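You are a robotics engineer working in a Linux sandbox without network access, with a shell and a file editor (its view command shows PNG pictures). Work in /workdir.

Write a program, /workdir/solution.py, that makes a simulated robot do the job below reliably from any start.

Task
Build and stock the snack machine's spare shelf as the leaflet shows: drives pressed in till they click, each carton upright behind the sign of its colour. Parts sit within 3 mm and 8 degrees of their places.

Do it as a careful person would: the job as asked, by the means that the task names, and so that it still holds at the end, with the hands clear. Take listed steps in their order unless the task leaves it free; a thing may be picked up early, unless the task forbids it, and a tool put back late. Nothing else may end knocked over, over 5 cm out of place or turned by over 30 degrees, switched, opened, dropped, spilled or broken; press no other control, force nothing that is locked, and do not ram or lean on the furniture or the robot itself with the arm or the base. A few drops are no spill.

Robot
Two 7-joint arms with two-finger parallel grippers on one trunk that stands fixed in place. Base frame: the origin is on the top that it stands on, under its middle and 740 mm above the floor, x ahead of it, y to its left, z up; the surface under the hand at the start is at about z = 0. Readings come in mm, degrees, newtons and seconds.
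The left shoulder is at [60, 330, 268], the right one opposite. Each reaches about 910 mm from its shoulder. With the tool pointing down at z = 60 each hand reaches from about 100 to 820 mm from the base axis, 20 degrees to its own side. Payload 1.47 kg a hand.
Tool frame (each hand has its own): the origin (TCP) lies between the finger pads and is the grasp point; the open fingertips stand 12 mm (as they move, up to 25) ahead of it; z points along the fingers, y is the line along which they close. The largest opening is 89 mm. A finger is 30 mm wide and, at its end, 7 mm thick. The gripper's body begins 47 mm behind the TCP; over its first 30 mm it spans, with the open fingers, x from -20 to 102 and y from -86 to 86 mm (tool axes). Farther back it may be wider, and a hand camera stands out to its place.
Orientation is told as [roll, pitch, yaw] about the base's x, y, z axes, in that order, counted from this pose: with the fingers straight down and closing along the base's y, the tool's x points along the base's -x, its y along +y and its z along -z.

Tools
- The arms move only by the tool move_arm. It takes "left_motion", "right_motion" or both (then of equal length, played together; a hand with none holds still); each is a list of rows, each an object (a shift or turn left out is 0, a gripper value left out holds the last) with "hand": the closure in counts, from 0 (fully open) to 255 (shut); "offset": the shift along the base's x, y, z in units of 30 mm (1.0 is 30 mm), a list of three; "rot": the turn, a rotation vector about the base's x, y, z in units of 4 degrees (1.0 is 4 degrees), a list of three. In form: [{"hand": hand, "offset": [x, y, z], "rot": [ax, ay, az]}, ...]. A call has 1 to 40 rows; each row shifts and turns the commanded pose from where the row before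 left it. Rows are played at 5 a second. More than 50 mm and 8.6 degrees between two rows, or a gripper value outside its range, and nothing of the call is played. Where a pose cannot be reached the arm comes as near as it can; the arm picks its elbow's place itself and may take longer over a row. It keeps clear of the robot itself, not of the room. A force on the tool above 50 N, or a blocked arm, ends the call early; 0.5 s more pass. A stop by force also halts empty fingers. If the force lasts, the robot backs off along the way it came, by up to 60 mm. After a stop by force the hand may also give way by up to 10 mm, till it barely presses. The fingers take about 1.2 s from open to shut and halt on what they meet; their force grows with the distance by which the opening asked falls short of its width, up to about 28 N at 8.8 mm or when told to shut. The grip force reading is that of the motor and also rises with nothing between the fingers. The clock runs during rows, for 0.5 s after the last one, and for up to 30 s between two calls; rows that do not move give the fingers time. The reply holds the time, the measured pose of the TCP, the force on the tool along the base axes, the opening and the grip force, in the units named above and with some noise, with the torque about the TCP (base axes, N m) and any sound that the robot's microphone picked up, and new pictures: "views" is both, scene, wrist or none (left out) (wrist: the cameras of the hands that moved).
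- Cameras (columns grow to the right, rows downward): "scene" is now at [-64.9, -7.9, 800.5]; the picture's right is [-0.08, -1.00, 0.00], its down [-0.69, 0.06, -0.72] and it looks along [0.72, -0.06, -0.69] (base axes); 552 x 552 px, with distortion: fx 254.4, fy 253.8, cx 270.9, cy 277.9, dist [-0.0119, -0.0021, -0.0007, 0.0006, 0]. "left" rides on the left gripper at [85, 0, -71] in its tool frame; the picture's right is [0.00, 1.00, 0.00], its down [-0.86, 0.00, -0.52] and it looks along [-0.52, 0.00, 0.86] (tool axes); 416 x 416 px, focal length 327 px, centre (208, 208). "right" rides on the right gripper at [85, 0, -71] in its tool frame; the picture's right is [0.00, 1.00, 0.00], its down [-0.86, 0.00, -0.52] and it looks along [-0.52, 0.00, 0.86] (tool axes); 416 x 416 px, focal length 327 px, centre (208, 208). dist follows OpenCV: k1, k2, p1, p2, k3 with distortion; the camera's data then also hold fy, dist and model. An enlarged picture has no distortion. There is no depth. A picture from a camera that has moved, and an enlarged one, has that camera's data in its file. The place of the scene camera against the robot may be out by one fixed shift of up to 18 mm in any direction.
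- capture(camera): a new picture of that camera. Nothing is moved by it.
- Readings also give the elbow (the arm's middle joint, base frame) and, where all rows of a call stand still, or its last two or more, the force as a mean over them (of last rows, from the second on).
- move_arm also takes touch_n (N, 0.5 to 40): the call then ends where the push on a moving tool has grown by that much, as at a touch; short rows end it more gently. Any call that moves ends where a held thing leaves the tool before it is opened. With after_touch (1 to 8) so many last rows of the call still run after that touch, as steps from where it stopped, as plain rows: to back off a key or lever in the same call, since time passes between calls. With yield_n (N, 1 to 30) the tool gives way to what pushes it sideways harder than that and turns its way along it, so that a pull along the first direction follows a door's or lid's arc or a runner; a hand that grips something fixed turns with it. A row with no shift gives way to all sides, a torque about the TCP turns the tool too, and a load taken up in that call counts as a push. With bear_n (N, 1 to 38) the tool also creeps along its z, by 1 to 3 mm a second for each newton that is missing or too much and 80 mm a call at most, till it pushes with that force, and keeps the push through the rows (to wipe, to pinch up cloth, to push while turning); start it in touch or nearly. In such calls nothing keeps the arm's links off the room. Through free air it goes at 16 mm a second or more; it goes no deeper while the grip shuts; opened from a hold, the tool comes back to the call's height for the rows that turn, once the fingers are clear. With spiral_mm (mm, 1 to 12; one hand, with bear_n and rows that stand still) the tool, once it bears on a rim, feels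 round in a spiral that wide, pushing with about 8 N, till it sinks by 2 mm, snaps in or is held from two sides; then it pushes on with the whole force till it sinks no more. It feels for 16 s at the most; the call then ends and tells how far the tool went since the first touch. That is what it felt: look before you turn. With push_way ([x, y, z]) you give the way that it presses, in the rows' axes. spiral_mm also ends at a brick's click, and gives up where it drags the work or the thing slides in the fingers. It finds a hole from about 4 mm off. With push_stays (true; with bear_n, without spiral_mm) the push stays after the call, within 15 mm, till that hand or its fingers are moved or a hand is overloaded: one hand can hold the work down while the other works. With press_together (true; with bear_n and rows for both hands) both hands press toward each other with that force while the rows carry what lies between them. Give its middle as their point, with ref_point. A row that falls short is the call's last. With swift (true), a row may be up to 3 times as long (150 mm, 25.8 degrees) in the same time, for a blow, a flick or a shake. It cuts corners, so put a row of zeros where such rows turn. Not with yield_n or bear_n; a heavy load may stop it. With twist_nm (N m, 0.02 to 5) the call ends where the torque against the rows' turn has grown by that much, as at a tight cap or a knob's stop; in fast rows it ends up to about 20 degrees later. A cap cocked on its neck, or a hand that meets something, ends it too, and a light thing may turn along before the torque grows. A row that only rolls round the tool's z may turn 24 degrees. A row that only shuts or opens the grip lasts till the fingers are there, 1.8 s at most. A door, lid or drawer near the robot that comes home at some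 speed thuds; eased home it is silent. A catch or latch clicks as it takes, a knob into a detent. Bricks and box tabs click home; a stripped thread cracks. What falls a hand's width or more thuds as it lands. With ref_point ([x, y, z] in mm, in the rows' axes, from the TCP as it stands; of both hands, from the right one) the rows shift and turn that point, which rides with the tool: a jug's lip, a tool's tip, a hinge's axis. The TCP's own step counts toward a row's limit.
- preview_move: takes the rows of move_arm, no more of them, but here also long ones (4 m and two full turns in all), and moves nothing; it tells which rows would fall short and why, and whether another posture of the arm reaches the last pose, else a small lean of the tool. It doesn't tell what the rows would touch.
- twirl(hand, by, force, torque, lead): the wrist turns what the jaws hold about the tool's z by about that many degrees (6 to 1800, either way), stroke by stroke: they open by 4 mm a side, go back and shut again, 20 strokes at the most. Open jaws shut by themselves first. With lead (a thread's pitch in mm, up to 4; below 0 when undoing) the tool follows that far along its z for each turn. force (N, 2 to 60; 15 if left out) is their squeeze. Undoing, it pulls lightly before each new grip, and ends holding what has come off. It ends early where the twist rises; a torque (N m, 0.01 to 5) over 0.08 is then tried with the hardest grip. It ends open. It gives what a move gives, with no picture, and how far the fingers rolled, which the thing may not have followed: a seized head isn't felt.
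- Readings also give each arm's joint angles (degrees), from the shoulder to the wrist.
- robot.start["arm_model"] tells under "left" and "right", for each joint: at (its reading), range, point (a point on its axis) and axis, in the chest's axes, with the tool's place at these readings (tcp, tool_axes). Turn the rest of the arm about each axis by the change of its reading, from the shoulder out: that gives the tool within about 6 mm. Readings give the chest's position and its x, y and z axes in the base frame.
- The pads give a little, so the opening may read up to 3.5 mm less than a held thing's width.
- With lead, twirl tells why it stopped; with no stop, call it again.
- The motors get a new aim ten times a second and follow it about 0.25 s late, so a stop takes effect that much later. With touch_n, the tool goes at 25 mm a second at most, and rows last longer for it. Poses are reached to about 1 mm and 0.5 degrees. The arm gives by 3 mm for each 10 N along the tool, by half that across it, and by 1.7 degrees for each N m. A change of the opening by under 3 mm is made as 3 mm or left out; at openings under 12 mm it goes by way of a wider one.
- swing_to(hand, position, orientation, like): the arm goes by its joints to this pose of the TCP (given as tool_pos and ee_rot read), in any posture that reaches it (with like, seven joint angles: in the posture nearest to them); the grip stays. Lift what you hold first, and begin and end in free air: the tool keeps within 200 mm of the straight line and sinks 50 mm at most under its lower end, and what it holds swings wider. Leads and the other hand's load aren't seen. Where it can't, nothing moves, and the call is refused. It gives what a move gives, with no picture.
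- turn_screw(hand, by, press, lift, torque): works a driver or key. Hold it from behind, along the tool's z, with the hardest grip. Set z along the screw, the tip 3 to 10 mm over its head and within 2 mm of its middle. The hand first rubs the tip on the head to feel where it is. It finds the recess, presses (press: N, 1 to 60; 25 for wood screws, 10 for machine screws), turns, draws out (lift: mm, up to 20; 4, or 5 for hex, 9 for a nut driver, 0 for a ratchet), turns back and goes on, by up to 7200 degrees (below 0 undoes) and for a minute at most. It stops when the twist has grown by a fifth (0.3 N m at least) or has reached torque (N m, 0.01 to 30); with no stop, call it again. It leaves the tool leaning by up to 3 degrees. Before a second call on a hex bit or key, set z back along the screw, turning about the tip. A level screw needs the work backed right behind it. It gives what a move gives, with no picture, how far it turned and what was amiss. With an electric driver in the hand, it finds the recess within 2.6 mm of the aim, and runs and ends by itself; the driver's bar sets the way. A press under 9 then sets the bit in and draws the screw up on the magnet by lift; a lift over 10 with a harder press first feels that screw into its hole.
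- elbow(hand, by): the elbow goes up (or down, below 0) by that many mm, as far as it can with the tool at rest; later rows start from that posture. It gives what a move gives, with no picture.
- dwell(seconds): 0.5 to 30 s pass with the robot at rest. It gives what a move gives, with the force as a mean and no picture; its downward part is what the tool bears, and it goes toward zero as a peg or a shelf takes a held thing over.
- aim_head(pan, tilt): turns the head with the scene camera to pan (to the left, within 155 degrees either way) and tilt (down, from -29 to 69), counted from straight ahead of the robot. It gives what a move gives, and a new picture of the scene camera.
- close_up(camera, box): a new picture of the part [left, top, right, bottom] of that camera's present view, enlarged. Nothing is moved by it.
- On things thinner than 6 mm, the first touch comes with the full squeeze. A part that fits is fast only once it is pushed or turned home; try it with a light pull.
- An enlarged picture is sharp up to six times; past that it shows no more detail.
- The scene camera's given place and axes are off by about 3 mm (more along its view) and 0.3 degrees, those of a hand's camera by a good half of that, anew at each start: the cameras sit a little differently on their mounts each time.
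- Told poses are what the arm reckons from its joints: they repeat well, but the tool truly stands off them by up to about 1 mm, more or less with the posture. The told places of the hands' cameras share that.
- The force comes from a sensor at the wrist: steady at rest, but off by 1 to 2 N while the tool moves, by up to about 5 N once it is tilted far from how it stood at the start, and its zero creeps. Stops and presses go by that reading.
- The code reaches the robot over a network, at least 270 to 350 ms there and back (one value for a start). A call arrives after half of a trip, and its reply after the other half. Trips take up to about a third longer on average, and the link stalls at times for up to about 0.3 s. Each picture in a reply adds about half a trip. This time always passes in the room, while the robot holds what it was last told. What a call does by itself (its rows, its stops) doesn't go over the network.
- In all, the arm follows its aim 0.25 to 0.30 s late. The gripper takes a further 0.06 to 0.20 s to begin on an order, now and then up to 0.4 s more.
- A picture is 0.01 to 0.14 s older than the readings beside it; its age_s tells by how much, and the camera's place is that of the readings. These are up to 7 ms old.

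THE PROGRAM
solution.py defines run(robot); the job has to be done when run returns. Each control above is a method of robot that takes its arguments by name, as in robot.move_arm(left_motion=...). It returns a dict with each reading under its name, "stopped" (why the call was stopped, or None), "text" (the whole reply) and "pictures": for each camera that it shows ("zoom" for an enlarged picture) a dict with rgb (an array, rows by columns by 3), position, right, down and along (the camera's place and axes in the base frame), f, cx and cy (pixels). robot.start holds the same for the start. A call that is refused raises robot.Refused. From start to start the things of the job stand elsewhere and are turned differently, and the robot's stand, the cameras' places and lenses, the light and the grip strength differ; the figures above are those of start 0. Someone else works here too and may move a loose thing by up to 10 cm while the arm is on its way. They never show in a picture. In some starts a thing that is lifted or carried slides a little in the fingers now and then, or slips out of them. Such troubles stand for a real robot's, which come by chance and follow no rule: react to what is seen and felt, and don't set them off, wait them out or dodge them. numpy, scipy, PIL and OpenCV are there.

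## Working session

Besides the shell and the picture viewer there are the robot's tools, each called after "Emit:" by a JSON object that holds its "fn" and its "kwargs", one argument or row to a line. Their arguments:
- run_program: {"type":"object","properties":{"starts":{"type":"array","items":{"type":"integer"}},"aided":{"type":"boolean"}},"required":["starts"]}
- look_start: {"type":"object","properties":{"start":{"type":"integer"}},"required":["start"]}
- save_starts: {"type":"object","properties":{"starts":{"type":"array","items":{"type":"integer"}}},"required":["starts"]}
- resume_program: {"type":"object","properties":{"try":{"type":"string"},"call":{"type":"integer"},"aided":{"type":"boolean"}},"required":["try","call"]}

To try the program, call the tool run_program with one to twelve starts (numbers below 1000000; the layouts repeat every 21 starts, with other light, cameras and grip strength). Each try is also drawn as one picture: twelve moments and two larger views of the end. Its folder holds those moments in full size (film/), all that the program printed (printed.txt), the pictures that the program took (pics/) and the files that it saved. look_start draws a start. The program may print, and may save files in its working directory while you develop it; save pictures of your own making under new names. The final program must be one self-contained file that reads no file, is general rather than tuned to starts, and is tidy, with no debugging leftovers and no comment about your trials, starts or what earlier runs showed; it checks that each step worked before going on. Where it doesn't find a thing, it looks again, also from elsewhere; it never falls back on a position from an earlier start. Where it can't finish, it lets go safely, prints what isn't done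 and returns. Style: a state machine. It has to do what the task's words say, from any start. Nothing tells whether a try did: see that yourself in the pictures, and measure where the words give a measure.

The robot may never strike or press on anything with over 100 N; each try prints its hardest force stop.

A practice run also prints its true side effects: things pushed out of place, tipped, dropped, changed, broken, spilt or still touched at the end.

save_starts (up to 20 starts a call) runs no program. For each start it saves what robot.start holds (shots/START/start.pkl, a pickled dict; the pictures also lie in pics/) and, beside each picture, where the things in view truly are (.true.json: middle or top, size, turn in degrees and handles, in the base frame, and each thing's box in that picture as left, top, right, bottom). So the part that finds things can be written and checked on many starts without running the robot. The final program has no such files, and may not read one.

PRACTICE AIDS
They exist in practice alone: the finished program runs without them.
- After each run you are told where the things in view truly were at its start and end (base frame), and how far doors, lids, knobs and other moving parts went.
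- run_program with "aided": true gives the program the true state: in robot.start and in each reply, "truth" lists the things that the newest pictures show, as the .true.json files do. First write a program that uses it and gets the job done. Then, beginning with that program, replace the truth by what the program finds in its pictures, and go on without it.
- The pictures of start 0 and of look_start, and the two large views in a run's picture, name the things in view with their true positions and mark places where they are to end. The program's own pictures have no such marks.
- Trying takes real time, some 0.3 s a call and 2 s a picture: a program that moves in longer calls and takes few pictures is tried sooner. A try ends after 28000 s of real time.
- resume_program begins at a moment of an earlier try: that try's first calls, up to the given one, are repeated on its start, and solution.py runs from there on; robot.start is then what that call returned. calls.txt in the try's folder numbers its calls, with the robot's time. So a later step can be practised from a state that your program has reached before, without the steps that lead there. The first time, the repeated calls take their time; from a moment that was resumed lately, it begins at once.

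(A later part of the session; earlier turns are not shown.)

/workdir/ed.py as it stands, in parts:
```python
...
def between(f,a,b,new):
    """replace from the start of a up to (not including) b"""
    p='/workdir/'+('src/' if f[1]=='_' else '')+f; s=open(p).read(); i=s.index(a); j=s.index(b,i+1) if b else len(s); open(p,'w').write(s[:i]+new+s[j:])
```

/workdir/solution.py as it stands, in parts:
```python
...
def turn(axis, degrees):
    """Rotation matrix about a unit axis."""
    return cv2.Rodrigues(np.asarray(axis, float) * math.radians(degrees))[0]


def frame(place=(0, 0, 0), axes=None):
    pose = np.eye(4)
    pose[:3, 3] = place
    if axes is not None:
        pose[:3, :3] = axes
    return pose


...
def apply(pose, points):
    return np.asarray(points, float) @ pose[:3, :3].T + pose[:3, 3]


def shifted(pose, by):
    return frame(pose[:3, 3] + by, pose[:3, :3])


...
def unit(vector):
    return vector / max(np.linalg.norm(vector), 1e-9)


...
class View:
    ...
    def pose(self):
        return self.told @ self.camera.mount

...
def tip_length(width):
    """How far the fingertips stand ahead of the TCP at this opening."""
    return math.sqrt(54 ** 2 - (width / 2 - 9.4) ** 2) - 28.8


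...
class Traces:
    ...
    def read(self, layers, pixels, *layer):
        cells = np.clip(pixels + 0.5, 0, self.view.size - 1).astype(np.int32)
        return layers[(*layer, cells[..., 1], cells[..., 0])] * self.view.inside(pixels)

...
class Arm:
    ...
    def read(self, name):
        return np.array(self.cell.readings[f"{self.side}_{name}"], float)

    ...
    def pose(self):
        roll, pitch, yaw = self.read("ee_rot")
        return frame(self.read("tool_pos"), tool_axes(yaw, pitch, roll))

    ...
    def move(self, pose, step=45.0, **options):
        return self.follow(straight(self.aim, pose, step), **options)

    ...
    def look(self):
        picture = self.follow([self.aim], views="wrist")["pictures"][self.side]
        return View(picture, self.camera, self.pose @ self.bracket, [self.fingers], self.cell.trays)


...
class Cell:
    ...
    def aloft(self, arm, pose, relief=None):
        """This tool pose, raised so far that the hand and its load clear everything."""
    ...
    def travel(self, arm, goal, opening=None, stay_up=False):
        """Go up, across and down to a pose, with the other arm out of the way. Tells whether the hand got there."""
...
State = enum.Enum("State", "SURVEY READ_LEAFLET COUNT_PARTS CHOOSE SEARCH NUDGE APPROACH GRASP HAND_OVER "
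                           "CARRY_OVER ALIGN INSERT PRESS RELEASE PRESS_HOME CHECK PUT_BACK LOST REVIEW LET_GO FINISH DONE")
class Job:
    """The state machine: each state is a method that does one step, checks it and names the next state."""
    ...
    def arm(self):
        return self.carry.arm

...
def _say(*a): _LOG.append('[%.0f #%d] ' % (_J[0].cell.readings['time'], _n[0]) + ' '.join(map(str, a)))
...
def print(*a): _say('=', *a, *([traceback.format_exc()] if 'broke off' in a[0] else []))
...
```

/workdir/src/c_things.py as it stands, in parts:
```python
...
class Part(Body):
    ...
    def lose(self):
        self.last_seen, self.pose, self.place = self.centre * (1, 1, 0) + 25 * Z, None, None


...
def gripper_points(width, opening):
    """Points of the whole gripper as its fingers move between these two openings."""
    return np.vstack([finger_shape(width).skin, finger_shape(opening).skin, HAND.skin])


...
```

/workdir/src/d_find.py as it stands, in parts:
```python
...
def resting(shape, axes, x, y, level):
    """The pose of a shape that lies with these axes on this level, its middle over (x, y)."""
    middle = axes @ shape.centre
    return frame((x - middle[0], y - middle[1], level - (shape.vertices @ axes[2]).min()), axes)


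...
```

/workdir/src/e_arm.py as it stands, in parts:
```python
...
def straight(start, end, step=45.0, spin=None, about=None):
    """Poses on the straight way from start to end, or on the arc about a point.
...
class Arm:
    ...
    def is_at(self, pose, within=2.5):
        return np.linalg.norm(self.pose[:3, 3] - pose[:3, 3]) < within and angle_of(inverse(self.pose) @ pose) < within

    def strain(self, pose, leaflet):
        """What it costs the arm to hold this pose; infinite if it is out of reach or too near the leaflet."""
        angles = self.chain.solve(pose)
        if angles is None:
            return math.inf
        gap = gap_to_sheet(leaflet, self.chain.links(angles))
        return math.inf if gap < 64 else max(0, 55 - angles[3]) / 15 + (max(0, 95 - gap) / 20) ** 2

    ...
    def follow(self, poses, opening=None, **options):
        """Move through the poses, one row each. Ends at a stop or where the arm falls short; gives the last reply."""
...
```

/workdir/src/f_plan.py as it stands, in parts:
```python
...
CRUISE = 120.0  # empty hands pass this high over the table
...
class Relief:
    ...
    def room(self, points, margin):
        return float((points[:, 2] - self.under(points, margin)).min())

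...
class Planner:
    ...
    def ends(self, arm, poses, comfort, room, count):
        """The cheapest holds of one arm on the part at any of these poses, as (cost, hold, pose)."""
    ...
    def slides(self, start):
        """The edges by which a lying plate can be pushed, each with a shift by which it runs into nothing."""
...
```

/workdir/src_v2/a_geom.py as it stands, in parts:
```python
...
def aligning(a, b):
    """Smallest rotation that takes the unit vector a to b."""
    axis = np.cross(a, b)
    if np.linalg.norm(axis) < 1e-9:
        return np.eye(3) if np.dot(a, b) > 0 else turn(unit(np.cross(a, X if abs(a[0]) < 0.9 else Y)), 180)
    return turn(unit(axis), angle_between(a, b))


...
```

```bash
cd /workdir; cat src/g_cell.py; ls runs/016*; cat runs/016*/log.txt | cut -c1-250 | tail -40
```

```text
# ---------------------------------------------------------------- the robot among the things

DECK_DRIFT = spread(4, 4, 0.02, 0.005, 0.005, 1.0)
IN_PLACE = spread(1, 1, 0.4, 2, 1, 1.5)
FIXED = spread(*[0.01] * 6)


class Cell:
    """The robot, and what it has seen of the things around it."""

    def __init__(self, robot):
        self.robot, self.readings = robot, robot.start
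        self.left, self.right = self.arms = [Arm(self, "left"), Arm(self, "right")]
        self.head, self.panorama = Camera(), None
        self.deck, self.leaflet = Body(DECK, None, "deck"), Body(LEAFLET, None, "leaflet")
        self.tray, self.rack = self.trays = [Body(PLAIN_TRAY, None, "tray"), Body(RACK_TRAY, None, "rack")]
        self.sounds, self.emptied = "", []
        self.parts = [Part(kind, colour) for kind in KINDS.values() for colour in kind.shapes
                      for _ in range(len(PLACES[kind.name]) // len(kind.shapes))]

    def call(self, name, **arguments):
        reply = getattr(self.robot, name)(**arguments)
        if "left_tool_pos" in reply:
            self.readings = reply
        self.sounds += str(reply.get("heard") or "")
        for arm in self.arms:
            if arm.held:
                arm.held.pose = arm.pose @ arm.grip
        return reply

    def bodies(self, *less):
        things = [self.deck, self.leaflet, self.tray, self.rack] + self.parts
        return [thing for thing in things if thing.pose is not None and thing not in less]

    def scenery(self, *less):
        return [TABLE] + self.bodies(*less)

    # ---- moving

    def relief_for(self, arm):
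        """What a load has to pass over, if all of that is known."""
        if arm.held and all(part.pose is not None for part in self.parts):
            return Relief(self.bodies(arm.held, self.leaflet))
        return None

    def aloft(self, arm, pose, relief=None):
        """This tool pose, raised so far that the hand and its load clear everything."""
        points = apply(pose, arm.bulk)
        rise = max(0.0, HEADROOM - relief.room(points, 30) if relief else CRUISE - points[:, 2].min())
        if self.leaflet.pose is not None:
            while gap_to_sheet(self.leaflet, points + Z * rise) < 30:
                rise += 15
        return shifted(pose, Z * rise)

    def travel(self, arm, goal, opening=None, stay_up=False):
        """Go up, across and down to a pose, with the other arm out of the way. Tells whether the hand got there."""
        for other in self.arms:
            if other is not arm and goal is not arm.rest and not other.held:
                self.park(other)
        arm.square_up()
        relief = self.relief_for(arm)
        goal = self.aloft(arm, goal, relief) if stay_up else goal
        way = [arm.aim] + straight(arm.aim, goal, 40, arm.spin_to(goal), None if arm.held else arm.chain.shoulder)
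        heights = np.array([self.aloft(arm, pose, relief)[2, 3] for pose in way])
        heights = maximum_filter1d(heights, 3, mode="nearest") if relief else heights
        heights = np.minimum(np.maximum.accumulate(heights), np.maximum.accumulate(heights[::-1])[::-1])
        corners = [arm.aim] + [shifted(pose, Z * (z - pose[2, 3])) for pose, z in zip(way, heights)] + [goal]
        poses = [pose for a, b in zip(corners, corners[1:]) if np.abs(a - b).max() > 1e-3 for pose in straight(a, b, 48)]
        if arm.follow(poses or [goal], opening)["stopped"]:
            return False
        if not arm.is_at(goal, 12):
            arm.move(self.aloft(arm, arm.aim))
            arm.swing(self.aloft(arm, goal))
        arm.square_up()
        if not arm.is_at(goal) and math.dist(arm.pose[:2, 3], goal[:2, 3]) < 15:
            arm.move(goal)
        return arm.is_at(goal, 5)

    def park(self, arm):
        if not arm.is_at(arm.rest, 10):
            self.travel(arm, arm.rest)

    def free_spot(self, arm, pose):
        """The tool's pose for setting its load down, turned as at this pose, where nothing else stands."""
        relief, tool = Relief(self.bodies(arm.held)), pose @ inverse(arm.grip)
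        options = []
        for x, y in itertools.product(range(380, 621, 40), arm.sign * np.arange(0, 521, 40)):
            points = apply(tool, arm.bulk) + (x - pose[0, 3], y - pose[1, 3], 0)
            over = shifted(tool, (x - pose[0, 3], y - pose[1, 3], -relief.room(points, 25)))
            options.append((over[2, 3] + abs(y) / 50 + 10 * arm.strain(shifted(over, CRUISE * Z), self.leaflet), over))
        return min(options, key=lambda option: option[0])[1]

    # ---- looking

    def look_at(self, arm, point, distance, yaw, pitch):
        """A view of the point, from the nearest direction to the given one that the arm can take."""
        for swing, lean in itertools.product((0, 25, -25, 50, -50, 80, -80, 120, -120), (pitch, 0, -15)):
            pose = self.aloft(arm, looking_at(point, distance, yaw + swing, lean))
            if arm.chain.solve(pose) is not None and (self.leaflet.pose is None or arm.strain(pose, self.leaflet) < 2):
                self.travel(arm, pose, None if arm.held else WIDEST)
                return arm.look()
        return None

    def look_round(self, point, distance, first_yaw=90, sides=2):
        """Views of a point from several sides, by the nearer hand."""
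        arm = self.left if point[1] > 0 else self.right
        views = [self.look_at(arm, point, distance, arm.sign * (first_yaw + 90 * side), 8) for side in range(sides)]
        return [view for view in views if view]

    def zoom(self, point, radius, arm=None):
        """An enlarged view of the surroundings of a point, from this arm's camera or else from the head."""
        wide = arm.wide if arm else self.panorama
        if arm:
            wide.told = arm.pose @ arm.bracket
        half = min(wide.f * radius / wide.local(point)[2], wide.size.min() / 2 - 1)
        middle = np.clip(wide.project(point), half, wide.size - half - 1)
        corners = [int(round(value)) for value in (*(middle - half), *(middle + half))]
        picture = self.call("close_up", camera=arm.side if arm else "scene", box=corners)["pictures"]["zoom"]
        hands = [other.fingers for other in self.arms] + [Body(HAND, other.pose) for other in self.arms if other is not arm]
        hands += [limb for other in self.arms if other is not arm for limb in other.limbs]
        return View(picture, wide.camera, wide.told if arm else told_pose(picture), hands, self.trays)

    def post_witness(self, busy, pose):
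        """Bring the free hand to where its camera sees the face of a thin part at this pose. Gives that arm, or None."""
        arm = self.left if busy is self.right else self.right
        point = apply(pose, 30 * Z)
        taken = np.vstack([busy.skeleton(busy.pose), busy.skeleton(shifted(busy.pose, point - busy.pose[:3, 3]))])
        options = []
        for bearing, distance in itertools.product(arm.sign * np.arange(40, 141, 10), (430, 500)):
            tool = looking_at(point, distance, bearing + 180, -22)
            cost = arm.strain(tool, self.leaflet) + 3 * abs(turn(Z, bearing)[:, 0] @ pose[:3, 0]) ** 2 + distance / 500
            if cost < math.inf and self.aloft(arm, tool)[2, 3] < tool[2, 3] + 1 and cdist(arm.skeleton(tool), taken).min() > 170:
                options.append((cost, tool))
        if not options:
            return None
        self.travel(arm, min(options, key=lambda option: option[0])[1], WIDEST)
        return arm

    def views_of(self, part, arm, witness=None):
        """Views of a part from the hand that is at it, from the head and from a witness."""
        views = [arm.look(), self.zoom(part.centre, 160)]
        return views + ([self.zoom(part.centre, max(110, part.shape.radius + 30), witness)] if witness else [])

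    def overview(self):
        """Views from the head of both halves of the table."""
        for arm in self.arms:
            if not arm.held:
                self.park(arm)
        if self.panorama is None:
            picture = self.call("aim_head", pan=0, tilt=57)["pictures"]["scene"]
            self.panorama = View(picture, self.head, told_pose(picture))
        return [self.zoom((480, y, 0), 380) for y in (310, -310)]

    # ---- the deck, the trays and the leaflet

    def spot_deck(self, views):
        sights = [(view, open_labels(view, [])) for view in views]
        self.deck.pose = matches(DECK, spins(0, 360, 4), sights, (500, 0, 3.5), (170, 330), 4)[0][1]

    def match_deck(self, view, reach):
        yaw = yaw_of(self.deck.pose)
        self.deck.pose = matches(DECK, spins(yaw - 6, yaw + 7, 1.5), [(view, open_labels(view, []))],
                                 (*self.deck.pose[:2, 3], 3.5), reach, 2)[0][1]

    def calibrate_hand(self, arm):
        """Settle how the hand's camera sits, from three views of the deck."""
        sides = ((170, 0), (90, 22), (10, 0)) if arm is self.left else ((-150, 5), (-70, 22), (10, 0))
        views = [self.look_at(arm, self.deck.centre, 290, yaw, pitch) for yaw, pitch in sides]
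        if None in views:
            return False
        arm.camera.mount = np.eye(4)
        self.match_deck(views[1], 40)
        tools = [view.extra[0].pose for view in views]
        return calibrate(arm.camera, ON_MOUNT, views, self.deck, LYING_FLAT, [TABLE], tools) > 0.6

    def calibrate_head(self, views, seen):
        """Settle where the head's camera is, given where it first showed the deck."""
        told = views[0].told
        self.head.mount = inverse(told) @ shifted(told, self.deck.pose[:3, 3] - seen[:3, 3]) @ self.head.mount
        return calibrate(self.head, ON_HEAD, views, self.deck, FIXED, [TABLE]) > 0.5

    def spot_trays(self, views):
        sights = [(view, open_labels(view, [self.deck])) for view in views]
        for body, y in ((self.tray, 330), (self.rack, -300)):
            body.pose = matches(PLAIN_TRAY, spins(-20, 21, 2), sights, (490, y, 0), (120, 220), 4)[0][1]
            fit(body, views, [TABLE, self.deck], LYING_FLAT, spans=(6, 4, 2))

    def spot_leaflet(self):
        view = self.zoom((200, 0, 60), 400)
        sights = [(view, open_labels(view, [self.deck]))]
        self.leaflet.pose = resting(LEAFLET, np.eye(3), 200, 0, 0)
        for reach in (150, 30):
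            self.leaflet.pose = matches(LEAFLET, spins(-24, 25, 3), sights, (*self.leaflet.centre[:2], 0), reach, 5)[0][1]
        fit(self.leaflet, [view], [TABLE], LYING_FLAT, spans=(10, 6, 3))

    def carry_along(self):
        """Keep the fitted parts with the deck."""
        for part in self.parts:
            if part.place is not None:
                part.pose = self.deck.pose @ part.place

    def find_deck(self):
        """Look for the deck anew, from the head and then from close by."""
        self.spot_deck(self.overview())
        self.carry_along()
        arm = next((arm for arm in self.arms if arm.held), None) or (self.left if self.deck.centre[1] > 0 else self.right)
        view = self.look_at(arm, self.deck.centre, 300, arm.sign * 90, 15)
        return view is not None and self.follow_deck([view])

    def follow_deck(self, views):
        """Refit the deck on these views; false if it isn't where it was."""
        before, fits = self.deck.pose, []
        for shift in (0 * X, 7 * Y, -7 * Y, 7 * X, -7 * X):
            self.deck.pose = before @ frame(shift)
            self.carry_along()
            fits.append((fit(self.deck, views, self.scenery(), DECK_DRIFT, spans=(7, 4, 3)), self.deck.pose))
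            if fits[0][0] > 0.72:
                break
        share, pose = max(fits, key=lambda found: found[0])
        self.deck.pose = pose if share > 0.5 else before
        self.carry_along()
        return share > 0.5

    def fit_with_deck(self, part, views, expected, about, deviation, spans):
        """Fit a part and the deck together, trusting the first view's pose. Gives the share of the part's outline found."""
        others, unknowns = drifting(views[1:])
        views, part.pose = views[:1] + others, expected
        unknowns += [(self.deck, self.deck.pose, frame(self.deck.centre), DECK_DRIFT), (part, expected, about, deviation)]
        for span in spans:
            outlines = [(body, Outline(view, body, self.scenery(), spacing).search(min(span, widest)))
                        for body, spacing, widest in ((part, 3, 12), (self.deck, 6, 5)) for view in views]
            adjust(unknowns, outlines, span / 2.5)
        found = np.concatenate([outline.agreement(part.pose, 2) for _, outline in outlines[:len(views)]])
        return found.sum() / max(len(found), 20)

    def sight_load(self, arm, views, grip):
        """Measure how the held part, first taken with this grip, now sits in the fingers; it may have slid down."""
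        fits, deck = [], self.deck.pose
        for slid in (0, 7, 14, 21):
            self.deck.pose, expected = deck, shifted(arm.pose @ grip, -slid * way_out(arm.pose))
            share = self.fit_with_deck(arm.held, views, expected, arm.pose, IN_FINGERS, (10, 6, 4, 2.5))
            fits.append((share - slid / 150, arm.held.pose, self.deck.pose))
            if share > 0.75:
                break
        share, arm.held.pose, self.deck.pose = max(fits, key=lambda found: found[0])
        arm.grip = inverse(arm.pose) @ arm.held.pose
        self.carry_along()
        return share

    # ---- the parts

    def slot_of(self, part):
        """The slot of the rack in which a part stands, or None."""
        slots = [self.rack.pose @ slot for slot in RACKS.get(part.kind.name, ())]
        return next((slot for slot in slots if np.linalg.norm(slot[:3, 3] - part.pose[:3, 3]) < 9 and part.pose[2, 2] > 0.9), None)

    def stands_in(self, part, slot, views):
        """Whether a part stands or leans in this slot; sets its pose."""
        for lean, play, least in ((0, 0.5, 0.68), (14, 4, 0.82), (-14, 4, 0.82)):
            part.pose = slot @ frame(5 * Z, turn(X, lean)) @ frame(-5 * Z)
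            if fit(part, views, self.scenery(part), spread(0.6, 0.6, 0.1, play, 0.05, 0.5), part.pose, (5, 3, 2), True) > least:
                return True
        return False

    def confirm(self, part, views):
        """Whether a loose part still lies where it was seen; refines its pose."""
        before, slot = part.pose, self.slot_of(part)
        if slot is not None:
            found = self.stands_in(part, slot, views) or part.colour in LANE_COLOURS and self.tinted(part, slot, views)
        else:
            found = settle(part, views, self.scenery(part)) > 0.5 and (part.colour == "steel" or self.colour_share(part, views) > 0.15)
        part.pose = part.pose if found else before
        return found

    def tinted(self, part, pose, views):
        """Whether the part's colour shows at this pose, which it is then given."""
        part.pose = pose
        return self.colour_share(part, views) > 0.3

    @staticmethod
    def colour_share(part, views):
        score, area = support_for(part, [(view, open_labels(view, [])) for view in views])
        return score / max(area, 1.0)

    def count_rack(self, views):
        """Find the thin parts in the slots of the rack."""
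        for name, slots in RACKS.items():
            for slot in [self.rack.pose @ slot for slot in slots]:
                missing = [Part(part.kind, part.colour, slot) for part in self.parts if part.kind.name == name and part.pose is None]
                taken = [body.pose for body in self.bodies(self.rack)] + self.emptied
                if not missing or any(np.linalg.norm(pose[:3, 3] - slot[:3, 3]) < 15 for pose in taken):
                    continue
                best = max(missing, key=lambda part: self.colour_share(part, views))
                if (name != "sign" or self.colour_share(best, views) > 0.1) and self.confirm(best, views):
                    next(part for part in self.parts if part.name == best.name and part.pose is None).pose = best.pose

    def seeds_for(self, part, views):
        """Places where these views show patches of the part's colour that nothing known accounts for."""
        known = self.bodies(self.tray, self.rack, self.deck)
        label = {"black": "dark", "steel": "light", "white": "light"}.get(part.colour, part.colour)
        seeds = []
        for seed in blobs([(view, open_labels(view, known)) for view in views], label, 0.7 * part.shape.high[2], 200):
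            seeds += [seed] if all(np.linalg.norm(seed - other) > 25 for other in seeds) else []
        return seeds

    def pick_out(self, views):
        """Find the missing parts that these views show."""
        for part in sorted(self.parts, key=lambda part: -np.prod(part.shape.high - part.shape.low)):
            if part.pose is not None:
                continue
            others = self.scenery()
            if part.kind.thin:
                locate_plate(part, views, others)
            else:
                finds = [(locate(part, views, others, seed), part.pose) for seed in self.seeds_for(part, views)[:5]]
                part.pose = max(finds, key=lambda find: find[0])[1] if finds else None
            if part.pose is not None and (part.kind.thin or part.kind.marks):
                tell_top(part, views, others)

    def refresh(self, views):
        """Bring the loose parts up to date with these views."""
        for part in self.parts:
            if part.place is None and part.pose is not None:
                showing = [view for view in views if view.inside(view.project(part.vertices), 8).all()
                           and len(Outline(view, part, self.scenery()).points) > 20]
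                if showing and not self.confirm(part, showing):
                    part.lose()
        self.count_rack(views)
        self.pick_out(views)

    def search(self, part):
        """Look for a missing part: where it was, then wherever the head sees its colour, then all over."""
        def places():
            if part.last_seen is not None:
                yield part.last_seen, 280, 30, 3
                yield part.last_seen, 380, 75, 3
            for seed in self.seeds_for(part, self.overview())[:4]:
                yield seed, 300, 45, 2
            for y in (400, 130, -130, -400):
                yield (500, y, 20), 400, 20, 3

        for place in places():
            self.refresh(self.look_round(*place))
            if part.pose is not None:
                return True
        return False

    def sits_right(self, part, views):
        """Whether a fitted part shows in its place."""
        share = self.fit_with_deck(part, views, part.pose, frame(part.centre), IN_PLACE, (5, 3, 2.5)) if views else 0
        off = difference(part.pose, self.deck.pose @ part.place, frame(part.centre))
        self.carry_along()
        return share > 0.55 and np.linalg.norm(off[:3]) < 3.5 and np.linalg.norm(off[3:]) < math.radians(8)
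calls.txt
film
film.png
log.txt
pics
printed.txt
rec.pkl
solution.py
[645 #5] SURVEY > CHOOSE  cpu 0
[645 #5] CHOOSE > SEARCH  cpu 0
[661 #11]    confirm r1 divider True 0.96 [ 419.6 -345.3   32. ] moved [ 0.1 -1.4 -0.   0.6 -0.  -0.2] | err [-0.3 -0.3 -0. ] tilt 0 yaw 90.0
[661 #11]    confirm r2 blue sign True 0.96 [ 599.5 -290.6   22. ] moved [-0.4  0.  -0.   0.  -0.2  0.1] | err [-0.6  0.5 -0. ] tilt 0 yaw 90.0
[661 #11]    refresh r0 found divider [ 420.2 -234.5    9.8] [0.0, -1.0, 0.01] | missing 
[661 #11] SEARCH > CHOOSE  cpu 4
[661 #11] CHOOSE > NUDGE divider [ 420.2 -234.5    9.8] right by [-19.8   2.3   0. ] cpu 1
[676 #13]   touch right at [ 420.5 -234.6   35.5] short [ 0.3 -0.1  5.8] F [-0.3  0.3  0.4] T [-0.05, -0.03, -0.01]
[690 #19] NUDGE > CHOOSE  cpu 0
[690 #19] CHOOSE > SEARCH  cpu 0
[703 #25]    confirm r4 divider True 0.96 [ 419.8 -345.3   32. ] moved [ 0.1  0.  -0.  -0.2  0.   0.2] | err [-0.2 -0.3 -0. ] tilt 0 yaw 90.0
[703 #25]    confirm r5 divider True 0.95 [ 419.7 -405.3   32. ] moved [ 0.1 -1.4 -0.   0.6 -0.   0.1] | err [-0.3 -0.3 -0. ] tilt 0 yaw 90.0
[703 #25]    confirm r6 blue sign True 1.0 [ 599.4 -290.6   22. ] moved [-0.1 -0.1 -0.   0.  -0.  -0. ] | err [-0.6  0.6 -0. ] tilt 0 yaw 90.0
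[703 #25]    refresh r3 found divider [ 419.6 -234.2   10.5] [-0.0, 1.0, 0.0] | missing 
[703 #25] SEARCH > CHOOSE  cpu 6
[703 #25] CHOOSE > NUDGE divider [ 419.6 -234.2   10.5] right by [-19.8   2.3   0. ] cpu 1
[720 #27]   touch right at [ 420.1 -233.1   35.2] short [0.5 1.1 4.9] F [-0.7  0.4  0.5] T [-0.08, -0.1, -0.01]
[734 #33] NUDGE > CHOOSE  cpu 0
[734 #33] CHOOSE > SEARCH  cpu 0
[748 #39]    confirm r8 divider True 0.96 [ 419.8 -344.9   32. ] moved [ 0.   0.4 -0.  -0.1  0.   0.1] | err [-0.2  0.1 -0. ] tilt 0 yaw 90.0
[748 #39]    confirm r9 divider True 0.97 [ 419.6 -405.3   32. ] moved [-0.1  0.   0.  -0.  -0.  -0.1] | err [-0.4 -0.3 -0. ] tilt 0 yaw 90.0
[748 #39]    confirm r10 blue sign True 0.96 [ 599.5 -290.6   22. ] moved [ 0.2  0.   0.  -0.   0.   0. ] | err [-0.6  0.5 -0. ] tilt 0 yaw 90.0
[748 #39]    refresh r7 found divider [ 419.1 -234.2    9.7] [0.0, -1.0, 0.01] | missing 
[748 #39] SEARCH > CHOOSE  cpu 6
[748 #39] CHOOSE > NUDGE divider [ 419.1 -234.2    9.7] right by [-19.8   2.3   0. ] cpu 1
[766 #41]   touch right at [ 418.8 -235.    35.5] short [-0.3 -0.8  5.9] F [-0.5  0.1  0.6] T [-0.06, -0.07, -0.01]
[780 #47] NUDGE > CHOOSE  cpu 0
[780 #47] CHOOSE > SEARCH  cpu 0
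[794 #54]    confirm r12 divider True 0.92 [ 419.7 -344.9   32. ] moved [-0.1  0.  -0.  -0.  -0.   0. ] | err [-0.3  0.2 -0. ] tilt 0 yaw 90.0
[794 #54]    confirm r13 divider True 0.97 [ 419.7 -405.3   32. ] moved [ 0.1 -0.  -0.  -0.   0.   0.1] | err [-0.3 -0.3 -0. ] tilt 0 yaw 90.0
[794 #54]    confirm r14 blue sign True 1.0 [ 599.4 -290.6   22. ] moved [-0.1 -0.  -0.   0.  -0.  -0. ] | err [-0.6  0.6 -0. ] tilt 0 yaw 90.0
[794 #54]    refresh r11 found divider [ 418.6 -234.     9.7] [0.0, -1.0, 0.0] | missing 
[794 #54] SEARCH > CHOOSE  cpu 6
[794 #54] CHOOSE > NUDGE divider [ 418.6 -234.     9.7] right by [-20.    0.2   0. ] cpu 1
[811 #56]   touch right at [ 419.2 -234.1   35.3] short [ 0.6 -0.1  5.7] F [-0.4  0.1  0.4] T [-0.02, -0.06, -0.01]
[825 #62] NUDGE > CHOOSE  cpu 0
[825 #62] = DEV TIME LIMIT
```

```bash
cd /workdir; d=$(ls -d runs/016*); grep -n "" $d/calls.txt | sed -n 1,3p | cut -c1-300; awk '$1>=286 && $1<=298' $d/calls.txt | cut -c1-420; ls $d/film $d/pics | head -70
```

```text
1:1 4.7 s move_arm
2:2 9.5 s move_arm
3:3 10.9 s aim_head
286 659.6 s move_arm
287 660.7 s move_arm
288 669.8 s move_arm
289 676.1 s move_arm
290 678.0 s move_arm
291 679.3 s move_arm
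292 684.4 s move_arm
293 686.5 s move_arm
294 688.2 s move_arm
295 690.0 s move_arm
296 692.6 s move_arm
297 693.7 s move_arm
298 697.1 s move_arm
runs/016_start13/film:
00_639s.png
01_645s.png
02_645s.png
03_679s.png
04_679s.png
05_720s.png
06_720s.png
07_759s.png
08_759s.png
09_805s.png
10_805s.png
11_825s.png

runs/016_start13/pics:
320_right.json
320_right.png
323_scene.json
323_scene.png
324_zoom.json
324_zoom.png
325_zoom.json
325_zoom.png
327_right.json
327_right.png
329_right.json
329_right.png
331_right.json
331_right.png
342_right.json
342_right.png
344_right.json
344_right.png
346_right.json
346_right.png
357_right.json
357_right.png
359_right.json
359_right.png
361_right.json
361_right.png
372_right.json
372_right.png
374_right.json
374_right.png
377_right.json
377_right.png
```

```bash
cd /workdir; cat mkresume.py; cat ed.py; cat tplan.py; cat ev.py
```

```text
from replay import *
import base64,zlib
run,i,limit=sys.argv[1],int(sys.argv[2]),float(sys.argv[3]); R=recs(run); r=R[i]; n=int(run.split('start')[1])
s=pickle.load(open(f'shots/{n}/start.pkl','rb')); s={k:v for k,v in s.items() if k not in ('truth','text')}
s['pictures']={k:{a:(np.zeros_like(b) if a=='rgb' else b) for a,b in p.items()} for k,p in s['pictures'].items()}
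ref=[x for x in R if x['name']=='refresh']; head=next(x['views'][1] for x in R if x['name']=='confirm' and x['views'][-1][4]>400)
blob=base64.b85encode(zlib.compress(pickle.dumps((s,r['state'],[v[2:4] for v in (ref[1]['views'][0],ref[0]['views'][0],head)]),2))).decode()
open('solution.py','w').write(''.join(open(f).read() for f in sorted(glob.glob('src/*.py')))+open('dev.py').read()+f'''
import base64, zlib
def run(robot):
    global _LIMIT
    s, st, cams = pickle.loads(zlib.decompress(base64.b85decode({blob!r}))); now = robot.start
    class Proxy:
        start = s
        def __getattr__(self, k): return getattr(robot, k)
    j = Job(Proxy()); c = j.cell; _J.append(j); _P.clear(); j.lanes = ['blue', 'red', 'green']
    c.call('dwell', seconds=0.5)
    for a in c.arms: a.aim = a.pose
    for cam, (m, g) in zip((c.left.camera, c.right.camera, c.head), cams): cam.mount, cam.gain = m, g
    for b, (pose, place, seen) in zip([c.deck, c.leaflet, c.tray, c.rack] + c.parts, st):
        b.pose = pose
        if isinstance(b, Part): b.place, b.last_seen, b.latched = place, seen, place is not None
    c.emptied = [c.rack.pose @ slot for k in RACKS for slot in RACKS[k] if not any(p.pose is not None and np.linalg.norm(p.pose[:3, 3] - (c.rack.pose @ slot)[:3, 3]) < 9 for p in c.parts)]
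    _LIMIT = c.readings['time'] + {limit}; j.survey = lambda: (c.overview(), State.CHOOSE)[1]; j.run()
''')
print(run,'call',r['call'])
def sub(f,a,b,n=1):
    s=open('/workdir/'+('src/' if f[1]=='_' else '')+f).read(); assert s.count(a)>=1,(f,a); open('/workdir/'+('src/' if f[1]=='_' else '')+f,'w').write(s.replace(a,b) if n==0 else s.replace(a,b,n))
def between(f,a,b,new):
    """replace from the start of a up to (not including) b"""
    p='/workdir/'+('src/' if f[1]=='_' else '')+f; s=open(p).read(); i=s.index(a); j=s.index(b,i+1) if b else len(s); open(p,'w').write(s[:i]+new+s[j:])
from sheet import *
class _R: pass
def case(C):
    run,name,idx,st=C; rb=_R(); rb.start=pickle.load(open('/workdir/shots/1/start.pkl','rb')); j=Job(rb); c=j.cell; j.lanes=['blue','red','green']
    for b,(pose,place) in zip([c.deck,c.leaflet,c.tray,c.rack]+c.parts,st):
        b.pose=pose
        if isinstance(b,Part): b.place=place
    p=c.parts[idx]
    for q in c.parts:
        if q is not p and q.place is None and q.pose is not None and (level_at([c.deck],*q.centre[:2]) or q.kind.thin and c.slot_of(q) is None): q.pose=None
    return j,c,p
if __name__=='__main__':
  for k,C in pickle.load(open(f'cases{sys.argv[1]}.pkl','rb')).items():
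    if len(sys.argv)>2 and str(k) not in sys.argv[2:]: continue
    j,c,p=case(C); t0=time.time(); pl=j.planner(p); t=pl.plan(p.pose,3)
    print(k,p.name[-4:],'g%d'%len(pl.goals) if not pl.goals else '','NONE' +str((lambda d:d and (d.arm.side,d.shift))(pl.nudge(p.pose))) if not t else ('F' if t.final else 'R' if t.relay else 'S')+'%.0f'%t.cost,'%.0fs'%(time.time()-t0) if time.time()-t0>4 else '',end='| ',flush=True)
import sys,re,glob
for f in sorted(glob.glob(f'runs/{sys.argv[1]}*/log.txt'),key=lambda f:int(re.search(r'start(\d+)',f)[1])):
    out=[]; cur=''
    for l in open(f):
        m=re.match(r'\[(\d+) #(\d+)\] +(.*)',l)
        if not m: continue
        t,s=m[1],m[3]; e=None
        if m2:=re.match(r'CHOOSE > APPROACH (.*?) \[.*to (\w+)',s):
            cur=m2[1].replace(' ','')[-7:]; 
            e='\x00'+cur+('' if m2[2]=='place' else '/'+m2[2])
        elif 'INJECTED' in s: e='inj'
        elif 'held thing left' in s and s.startswith('!'): e='SLIP'+t
        elif 'PRESSED' in s: e='ARMPRESS'+t
        elif s.startswith('!') and 'snap' not in s and 'thud' not in s: e='STOP'+t
        elif 'pop' in s and s.startswith('!'): e='POP'+t
        elif s.startswith('APPROACH > CHOOSE'): e='noconf'+t
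        elif s.startswith('GRASP > CHOOSE'): e='nograsp'+t
        elif s.startswith('GRASP > LOST'): e='liftlost'+t
        elif s.startswith('INSERT > ALIGN'): e='miss'
        elif re.match(r'(INSERT|ALIGN|HAND_OVER) > LOST',s): e=s.split()[0].lower()+'lost'+t
        elif '> PUT_BACK' in s: e='back'+t
        elif s.startswith('sits_right') and 'False' in s: e='sits?'+t
        elif s.startswith('SEARCH >'): e='S'
        elif s.startswith('CHOOSE > CHOOSE'): e='noplan'
        elif s.startswith('SHORT') and 'stopped' not in s: e='short'+t
        elif 'is in its place' in s and 'not done' not in s: e='ok'
        elif s.startswith('SURVEY > SURVEY') or s.startswith('READ_LEAFLET > READ'): e='RESURVEY'
        elif 'PRESS_HOME >' in s: e='presshome'
        elif s.startswith('NUDGE >'): e='NUDGE'+t
        elif 'broke off' in s: e='BROKE'+t
        elif 'CRASH' in s or 'LIMIT' in s: e='CRASH'
        if e: out.append(e)
    txt=' '.join(out); txt=re.sub(r'\x00\w+ ok ?(?=\x00|$)','.',txt); txt=re.sub(r'(\w+ )\1+',lambda m:m[1].strip()+'*%d '%(len(m[0])//len(m[1])),txt).replace('\x00','| ')
    print(f.split('/')[1][4:],txt[:int(sys.argv[2]) if len(sys.argv)>2 else 420])
```

```bash
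cd /workdir; python mkresume.py 013_start13 76 100; cat >> solution.py <<'E'

def _nudge(self):
    cell, part, (arm, probe, start, shift) = self.cell, self.part, self.push
    way = unit(shift)
    def where():
        arm.look(); _say('  TRUE', [(np.round(t['centre'], 1), t.get('tilt')) for n, t in _TR['now'] if n == _n[0] and 'divider' in t['name'] and abs(t['centre'][1] + 234) < 20])
    end = apply(part.pose, part.shape.centre) - way * 65
    for name in ('outer', 'side', 'inner'):
        if name == 'outer': axes, back, w = start[:3, :3], 13, 0
        if name == 'side': axes, back, w = turn(Z, -90) @ start[:3, :3], 20, 0
        if name == 'inner':
            s = np.sign(start[:3, 1] @ way); axes = turn(unit(np.cross(way, Z)), 10) @ start[:3, :3]; back, w = -10, 30
        tool = frame(end * (1, 1, 0) - way * back + Z * (8 + tip_length(w) + (3 if w else 0)), axes)
        cell.travel(arm, cell.aloft(arm, tool), w); where()
        arm.move(shifted(tool, 8 * Z), 8, touch_n=4); arm.move(shifted(tool, -6 * Z), 1.5, touch_n=2.5)
        _say(name, 'down at', arm.pose[:3, 3], arm.read('force'))
        for i in range(6):
            arm.move(shifted(arm.aim, way * 3), 3); _say('   ', arm.pose[:3, 3], arm.read('force'))
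        arm.move(cell.aloft(arm, arm.aim), 30); where()
        c = [t['centre'] for n, t in _TR['now'] if n == _n[0] and 'divider' in t['name'] and abs(t['centre'][1] + 234) < 20]
        if c: end = np.array(c[0]) - way * 65
    print('done'); return State.DONE
Job.nudge = _nudge
E
```

```text
013_start13 call 276
```

Emit:
{"fn": "resume_program", "kwargs": {
  "try": "013_start13",
  "call": 276,
  "aided": true
}}

```text
start 13: the program ran to its end; ended at 736 s after 47 calls; force stops 0; side effects: none; picture: runs/017_start13/film.png
truly, at the start (base frame, mm): snack shelf deck middle [439.0, -75.0, 10.0], turned 87.0 degrees; lane divider middle [420.0, -465.0, 32.0], turned 90.0 degrees; lane divider middle [420.0, -405.0, 32.0], turned 90.0 degrees; lane divider middle [420.0, -345.0, 32.0], turned 90.0 degrees; lane divider middle [420.0, -285.0, 32.0], turned 90.0 degrees; front guard middle [540.0, -375.0, 25.0], turned 90.0 degrees; blue lane sign middle [600.0, -290.0, 22.0], turned 90.0 degrees; red lane sign middle [600.0, -460.0, 22.0], turned 90.0 degrees; green lane sign middle [600.0, -375.0, 22.0], turned 90.0 degrees; orange snack pusher middle [619.0, 10.0, 31.0], turned 17.0 degrees; blue snack carton middle [395.0, 320.0, 56.0], turned 90.0 degrees; orange snack pusher middle [503.0, 308.0, 39.0], turned 125.0 degrees; red snack carton middle [395.0, 150.0, 56.0], turned 90.0 degrees; orange snack pusher middle [657.0, 250.0, 36.0], turned -119.0 degrees; green snack carton middle [395.0, 235.0, 56.0], turned 90.0 degrees; lane drive middle [607.0, 167.0, 23.0], turned -1.0 degrees
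truly, at the end (base frame, mm): snack shelf deck middle [439.0, -75.0, 10.0], turned 87.0 degrees; lane divider middle [420.0, -465.0, 32.0], turned 90.0 degrees; lane divider middle [420.0, -405.0, 32.0], turned 90.0 degrees; lane divider middle [420.0, -345.0, 32.0], turned 90.0 degrees; lane divider middle [400.0, -232.0, 9.0], turned -90.0 degrees; front guard middle [540.0, -375.0, 25.0], turned 90.0 degrees; blue lane sign middle [600.0, -290.0, 22.0], turned 90.0 degrees; red lane sign middle [600.0, -460.0, 22.0], turned 90.0 degrees; green lane sign middle [600.0, -375.0, 22.0], turned 90.0 degrees; orange snack pusher middle [437.0, -160.0, 38.0], turned 86.0 degrees; blue snack carton middle [395.0, 320.0, 56.0], turned 90.0 degrees; orange snack pusher middle [442.0, -75.0, 38.0], turned 87.0 degrees; red snack carton middle [395.0, 150.0, 56.0], turned 90.0 degrees; orange snack pusher middle [447.0, 9.0, 38.0], turned 87.0 degrees; green snack carton middle [395.0, 235.0, 56.0], turned 90.0 degrees; lane drive middle [375.0, -72.0, 27.0], turned -93.0 degrees
[736 #47] = done {'SEARCH': 1, 'NUDGE': 1}
```

```bash
cd /workdir; tail -n +8 runs/017*/log.txt | cut -c1-150
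```

```text
[672 #13]   TRUE [(array([ 420., -234.,    9.]), 92)]
[680 #15]   touch right at [ 497.8 -243.2   32.4] short [0.3 0.5 6. ] F [-0.2  0.4 -0.1] T [-0.06, -0.05, -0.01]
[680 #15] outer down at [ 497.8 -243.2   32.4] [-0.2  0.4 -0.1]
[681 #16]     [ 494.5 -243.3   32.5] [-0.2  0.1 -0.1]
[682 #17]     [ 491.5 -242.1   32.5] [-0.4  0.1  0. ]
[683 #18]     [ 489.9 -242.5   34.6] [ 1.7 -0.1  2.7]
[685 #19]     [ 487.7 -242.3   35.1] [ 2.3 -0.2  3.3]
[686 #20]     [ 485.  -241.1   35. ] [ 2.3 -0.8  3.9]
[687 #21]     [ 481.6 -241.3   35.3] [2.1 0.1 4.5]
[690 #23]   TRUE [(array([ 418., -234.,    9.]), 92)]
[695 #25]   TRUE [(array([ 418., -234.,    9.]), 92)]
[702 #27]   touch right at [ 501.5 -244.3   32.6] short [-0.9 -0.4  6.2] F [-0.4  0.2  0. ] T [-0.03, -0.05, -0.01]
[702 #27] side down at [ 501.5 -244.3   32.6] [-0.4  0.2  0. ]
[704 #28]     [ 498.1 -244.5   32.4] [-0.3  0.1 -0.6]
[705 #29]     [ 494.9 -243.4   32.6] [ 0.   0.1 -0.3]
[706 #30]     [ 492.9 -243.6   32.5] [-0.2  0.1 -0.3]
[708 #31]     [ 489.9 -242.4   32.6] [-0.1  0.2 -0.1]
[709 #32]     [ 486.7 -242.5   32.3] [ 0.2 -0.1  0.2]
[710 #33]     [ 483.7 -241.4   32.4] [-0.1  0.5 -0.2]
[713 #35]   TRUE [(array([ 403., -232.,    9.]), 92)]
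[718 #37]   TRUE [(array([ 403., -232.,    9.]), 92)]
[725 #39]   touch right at [ 457.3 -239.1   36.1] short [-0.3 -0.7  6.2] F [-0.5  0.5  0.8] T [-0.07, -0.04, -0.02]
[725 #39] inner down at [ 457.3 -239.1   36.1] [-0.5  0.5  0.8]
[727 #40]     [ 454.7 -237.9   36.7] [0.3 0.1 0.6]
[728 #41]     [ 452.  -238.2   38.5] [1.7 0.1 2.8]
[729 #42]     [ 449.7 -237.7   38.6] [ 1.7 -0.6  3.3]
[731 #43]     [ 447.5 -237.4   38.8] [1.5 0.2 3.1]
[732 #44]     [ 444.1 -236.6   38.7] [ 2.2 -0.5  4. ]
[733 #45]     [ 441.  -236.9   38.6] [1.3 0.2 2.8]
[736 #47]   TRUE [(array([ 400., -232.,    9.]), 92)]
[736 #47] = done
[736 #47] NUDGE > DONE  cpu 1
```

```bash
cd /workdir; python - <<'E'
from ed import *
between('f_plan.py','# Shut fingers feel for a lying','\n\nclass Planner','''# Shut fingers come down by a lying plate's edge at `start` and push it along with their narrow side.
Nudge = collections.namedtuple("Nudge", "arm start shift")
''')
between('f_plan.py','    def nudge(self, start):',None,'''    def ease_at(self, start, shift):
        """The cost of taking a plate once it has been pushed by this much and lies level."""
        shape, level = self.part.shape, aligning(start[:3, 1] * np.sign(start[2, 1]), Z) @ start[:3, :3]
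        pose = resting(shape, level, *(apply(start, shape.centre) + shift)[:2], 0)
        pose = shifted(pose, -Z * self.relief.room(apply(pose, shape.skin), 1))
        return min((end[0] for arm in self.arms for end in self.ends(arm, [pose], 35, self.taking, 2)), default=math.inf)

    def nudge(self, start):
        """How best to push a plate out from where the fingers find no room at its edges, or None."""
        if not self.part.kind.thin or abs(start[2, 1]) < 0.85:
            return None
        shape, options = self.part.shape, []
        for edge, shift in self.slides(start):
            cost, length = self.ease_at(start, shift), np.linalg.norm(shift)
            if cost < math.inf:
                cost += min(2, self.ease_at(start, shift - 12 * unit(shift)) - cost) + length / 70
            options.append((min(cost, 20 - length / 70), edge, shift))
        for _, edge, shift in sorted(options, key=lambda option: option[0]):
            out = unit(start[:3, :3] @ edge * (1, 1, 0))
            tips = apply(start, shape.centre + edge * (shape.high - shape.centre)) + 20 * out
            for arm, side in itertools.product(self.arms[::1 if start[1, 3] > 0 else -1], (1, -1)):
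                first = frame(tips + Z * (tip_length(0) - shape.high[1]), np.column_stack([side * out, np.cross(-Z, side * out), -Z]))
                way = [shifted(first, (shift - 5 * out) * share) for share in np.linspace(0, 1, 12)]
                if (all(self.relief.room(apply(pose, gripper_points(0, 0)), 1) > -1.5 for pose in way)
                        and all(arm.strain(pose, self.leaflet) < 3 for pose in (first, way[-1], shifted(first, Z * CRUISE)))):
                    return Nudge(arm, first, shift - 5 * out)
        return None
''')
between('h_job.py','    def nudge(self):','    # ---- taking a part','''    def nudge(self):
        """Push a lying plate into the open with the shut fingertips."""
        cell, part, (arm, start, shift) = self.cell, self.part, self.push
        if cell.travel(arm, cell.aloft(arm, start), 0):
            near = shifted(start, 8 * Z)
            arm.follow(straight(arm.aim, near, 5) + straight(near, shifted(start, -1.2 * Z), 1.5), touch_n=2.5)
            if arm.is_at(start):
                arm.move(shifted(arm.aim, shift), 5, touch_n=7)
                part.pose = shifted(part.pose, arm.pose[:3, 3] - start[:3, 3])
            arm.move(cell.aloft(arm, arm.aim), 30)
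        part.lose()
        self.shunned[part].clear()
        return State.CHOOSE

''')
E
./mk.sh dev.py; time python tplan.py 013 | fold -w 220; python mkresume.py 013_start13 76 170
```

```text
0 ider  R5 | 1 ider  R5 | 2 uard  R6 | 3 rive  S9 | 4 sher  F2 | 5 uard  F2 | 6 sign  R10 | 7 rton  F0 | 8 rive  F1 | 9 sher  F8 5s| 10 ider  S12 | 11 uard  F2 | 12 sign  F2 | 13 rton  F6 | 14 rton  S13 12s| 15 rive  S8 
| 16 sher  F7 | 17 sher  F7 | 18 ider  R5 | 19 ider  R5 | 20 uard  F2 | 21 sign  NONENone | 22 rton  F0 | 23 rive  S10 | 24 sher  S7 | 26 ider  R5 | 27 uard  R5 | 28 sher  S10 | 29 ider  NONE('right', array([-65.,  -1., 
  0.])) | 30 sign  S13 | 31 rton  F0 | 32 rton  F3 | 33 rton  S11 10s| 34 sher  F9 | 35 sher  F1 | 36 ider  R5 | 37 ider  R5 | 38 rton  S12 9s| 39 rive  S11 10s| 40 rive  F1 | 41 ider  NONE('right', array([20. , -0.2,  0
. ])) | 42 ider  F4 | 43 uard  R6 | 44 rton  S8 | 45 rton  F0 | 46 sher  S7 | 47 ider  R5 | 48 ider  F0 | 49 uard  R7 | 50 sign  R5 | 52 sher  F1 | 53 ider  NONE('right', array([-94.8,   6.4,   0. ])) | 54 uard  R6 | 56 
rton  F0 | 57 rton  F0 | 58 sher  F1 | 59 uard  R6 | 60 sign  R8 | 61 sign  NONE('right', array([18.4,  7.9,  0. ])) 5s| 013_start13 call 276
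real	1m43.187s
user	2m30.833s
sys	0m0.452s
```

Emit:
{"fn": "resume_program", "kwargs": {
  "try": "013_start13",
  "call": 276,
  "aided": true
}}

```text
start 13: the program ran to its end; ended at 822 s after 58 calls; force stops 0; side effects: lanes divider3 is still touched; picture: runs/018_start13/film.png
truly, at the start (base frame, mm): snack shelf deck middle [439.0, -75.0, 10.0], turned 87.0 degrees; lane divider middle [420.0, -465.0, 32.0], turned 90.0 degrees; lane divider middle [420.0, -405.0, 32.0], turned 90.0 degrees; lane divider middle [420.0, -345.0, 32.0], turned 90.0 degrees; lane divider middle [420.0, -285.0, 32.0], turned 90.0 degrees; front guard middle [540.0, -375.0, 25.0], turned 90.0 degrees; blue lane sign middle [600.0, -290.0, 22.0], turned 90.0 degrees; red lane sign middle [600.0, -460.0, 22.0], turned 90.0 degrees; green lane sign middle [600.0, -375.0, 22.0], turned 90.0 degrees; orange snack pusher middle [619.0, 10.0, 31.0], turned 17.0 degrees; blue snack carton middle [395.0, 320.0, 56.0], turned 90.0 degrees; orange snack pusher middle [503.0, 308.0, 39.0], turned 125.0 degrees; red snack carton middle [395.0, 150.0, 56.0], turned 90.0 degrees; orange snack pusher middle [657.0, 250.0, 36.0], turned -119.0 degrees; green snack carton middle [395.0, 235.0, 56.0], turned 90.0 degrees; lane drive middle [607.0, 167.0, 23.0], turned -1.0 degrees
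truly, at the end (base frame, mm): snack shelf deck middle [439.0, -75.0, 10.0], turned 87.0 degrees; lane divider middle [420.0, -465.0, 32.0], turned 90.0 degrees; lane divider middle [420.0, -405.0, 32.0], turned 90.0 degrees; lane divider middle [420.0, -345.0, 32.0], turned 90.0 degrees; lane divider middle [512.0, -17.0, 142.0], turned -90.0 degrees; front guard middle [540.0, -375.0, 25.0], turned 90.0 degrees; blue lane sign middle [600.0, -290.0, 22.0], turned 90.0 degrees; red lane sign middle [600.0, -460.0, 22.0], turned 90.0 degrees; green lane sign middle [600.0, -375.0, 22.0], turned 90.0 degrees; orange snack pusher middle [436.0, -161.0, 38.0], turned 83.0 degrees; blue snack carton middle [395.0, 320.0, 56.0], turned 90.0 degrees; orange snack pusher middle [442.0, -75.0, 38.0], turned 87.0 degrees; red snack carton middle [395.0, 150.0, 56.0], turned 90.0 degrees; orange snack pusher middle [447.0, 9.0, 38.0], turned 87.0 degrees; green snack carton middle [395.0, 235.0, 56.0], turned 90.0 degrees; lane drive middle [375.0, -72.0, 27.0], turned -93.0 degrees
[822 #58] = DEV TIME LIMIT {'SEARCH': 4, 'NUDGE': 3, 'GRASP': 1}
```

```bash
cd /workdir; tail -n +6 runs/018*/log.txt | grep -v "confirm r" | cut -c1-190
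```

```text
[661 #11] SEARCH > CHOOSE  cpu 7
[661 #11] CHOOSE > NUDGE divider [ 420.3 -234.7    9.9] right by [-19.8   2.3   0. ] cpu 2
[681 #15] NUDGE > CHOOSE  cpu 0
[681 #15] CHOOSE > SEARCH  cpu 0
[696 #21]    refresh r3 found divider [ 404.9 -232.7    9.8] [0.0, -1.0, -0.02] | missing 
[696 #21] SEARCH > CHOOSE  cpu 7
[696 #21] CHOOSE > NUDGE divider [ 404.9 -232.7    9.8] right by [-20.    0.2   0. ] cpu 1
[715 #25] NUDGE > CHOOSE  cpu 0
[715 #25] CHOOSE > SEARCH  cpu 0
[733 #32]    refresh r7 found divider [ 389.4 -231.9    9.7] [0.01, -1.0, -0.01] | missing 
[733 #32] SEARCH > CHOOSE  cpu 6
[733 #32] CHOOSE > NUDGE divider [ 389.4 -231.9    9.7] right by [-19.1  -5.    0. ] cpu 3
[753 #36] NUDGE > CHOOSE  cpu 0
[753 #36] CHOOSE > SEARCH  cpu 0
[768 #42]    refresh r10 found divider [ 374.6 -232.5    9.7] [0.0, -1.0, -0.01] | missing 
[768 #42] SEARCH > CHOOSE  cpu 4
[768 #42] CHOOSE > APPROACH divider [ 374.6 -232.5    9.7] left to relay [510.    0.  125.4] cost 4.9 w48 open 64/60 tilt 1/45 tcp [-57.  -23.5  24. ] cpu 1
[787 #48] APPROACH > GRASP  cpu 0
[800 #52] GRASP > HAND_OVER width 48.1 F [-0.4 -0.2 -0.8] grip 26.5 cpu 0
[822 #58] HAND_OVER > CARRY_OVER width 2.9 F [-0.7  0.2 -0.2] grip 25.2 cpu 0
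[822 #58] = DEV TIME LIMIT
```

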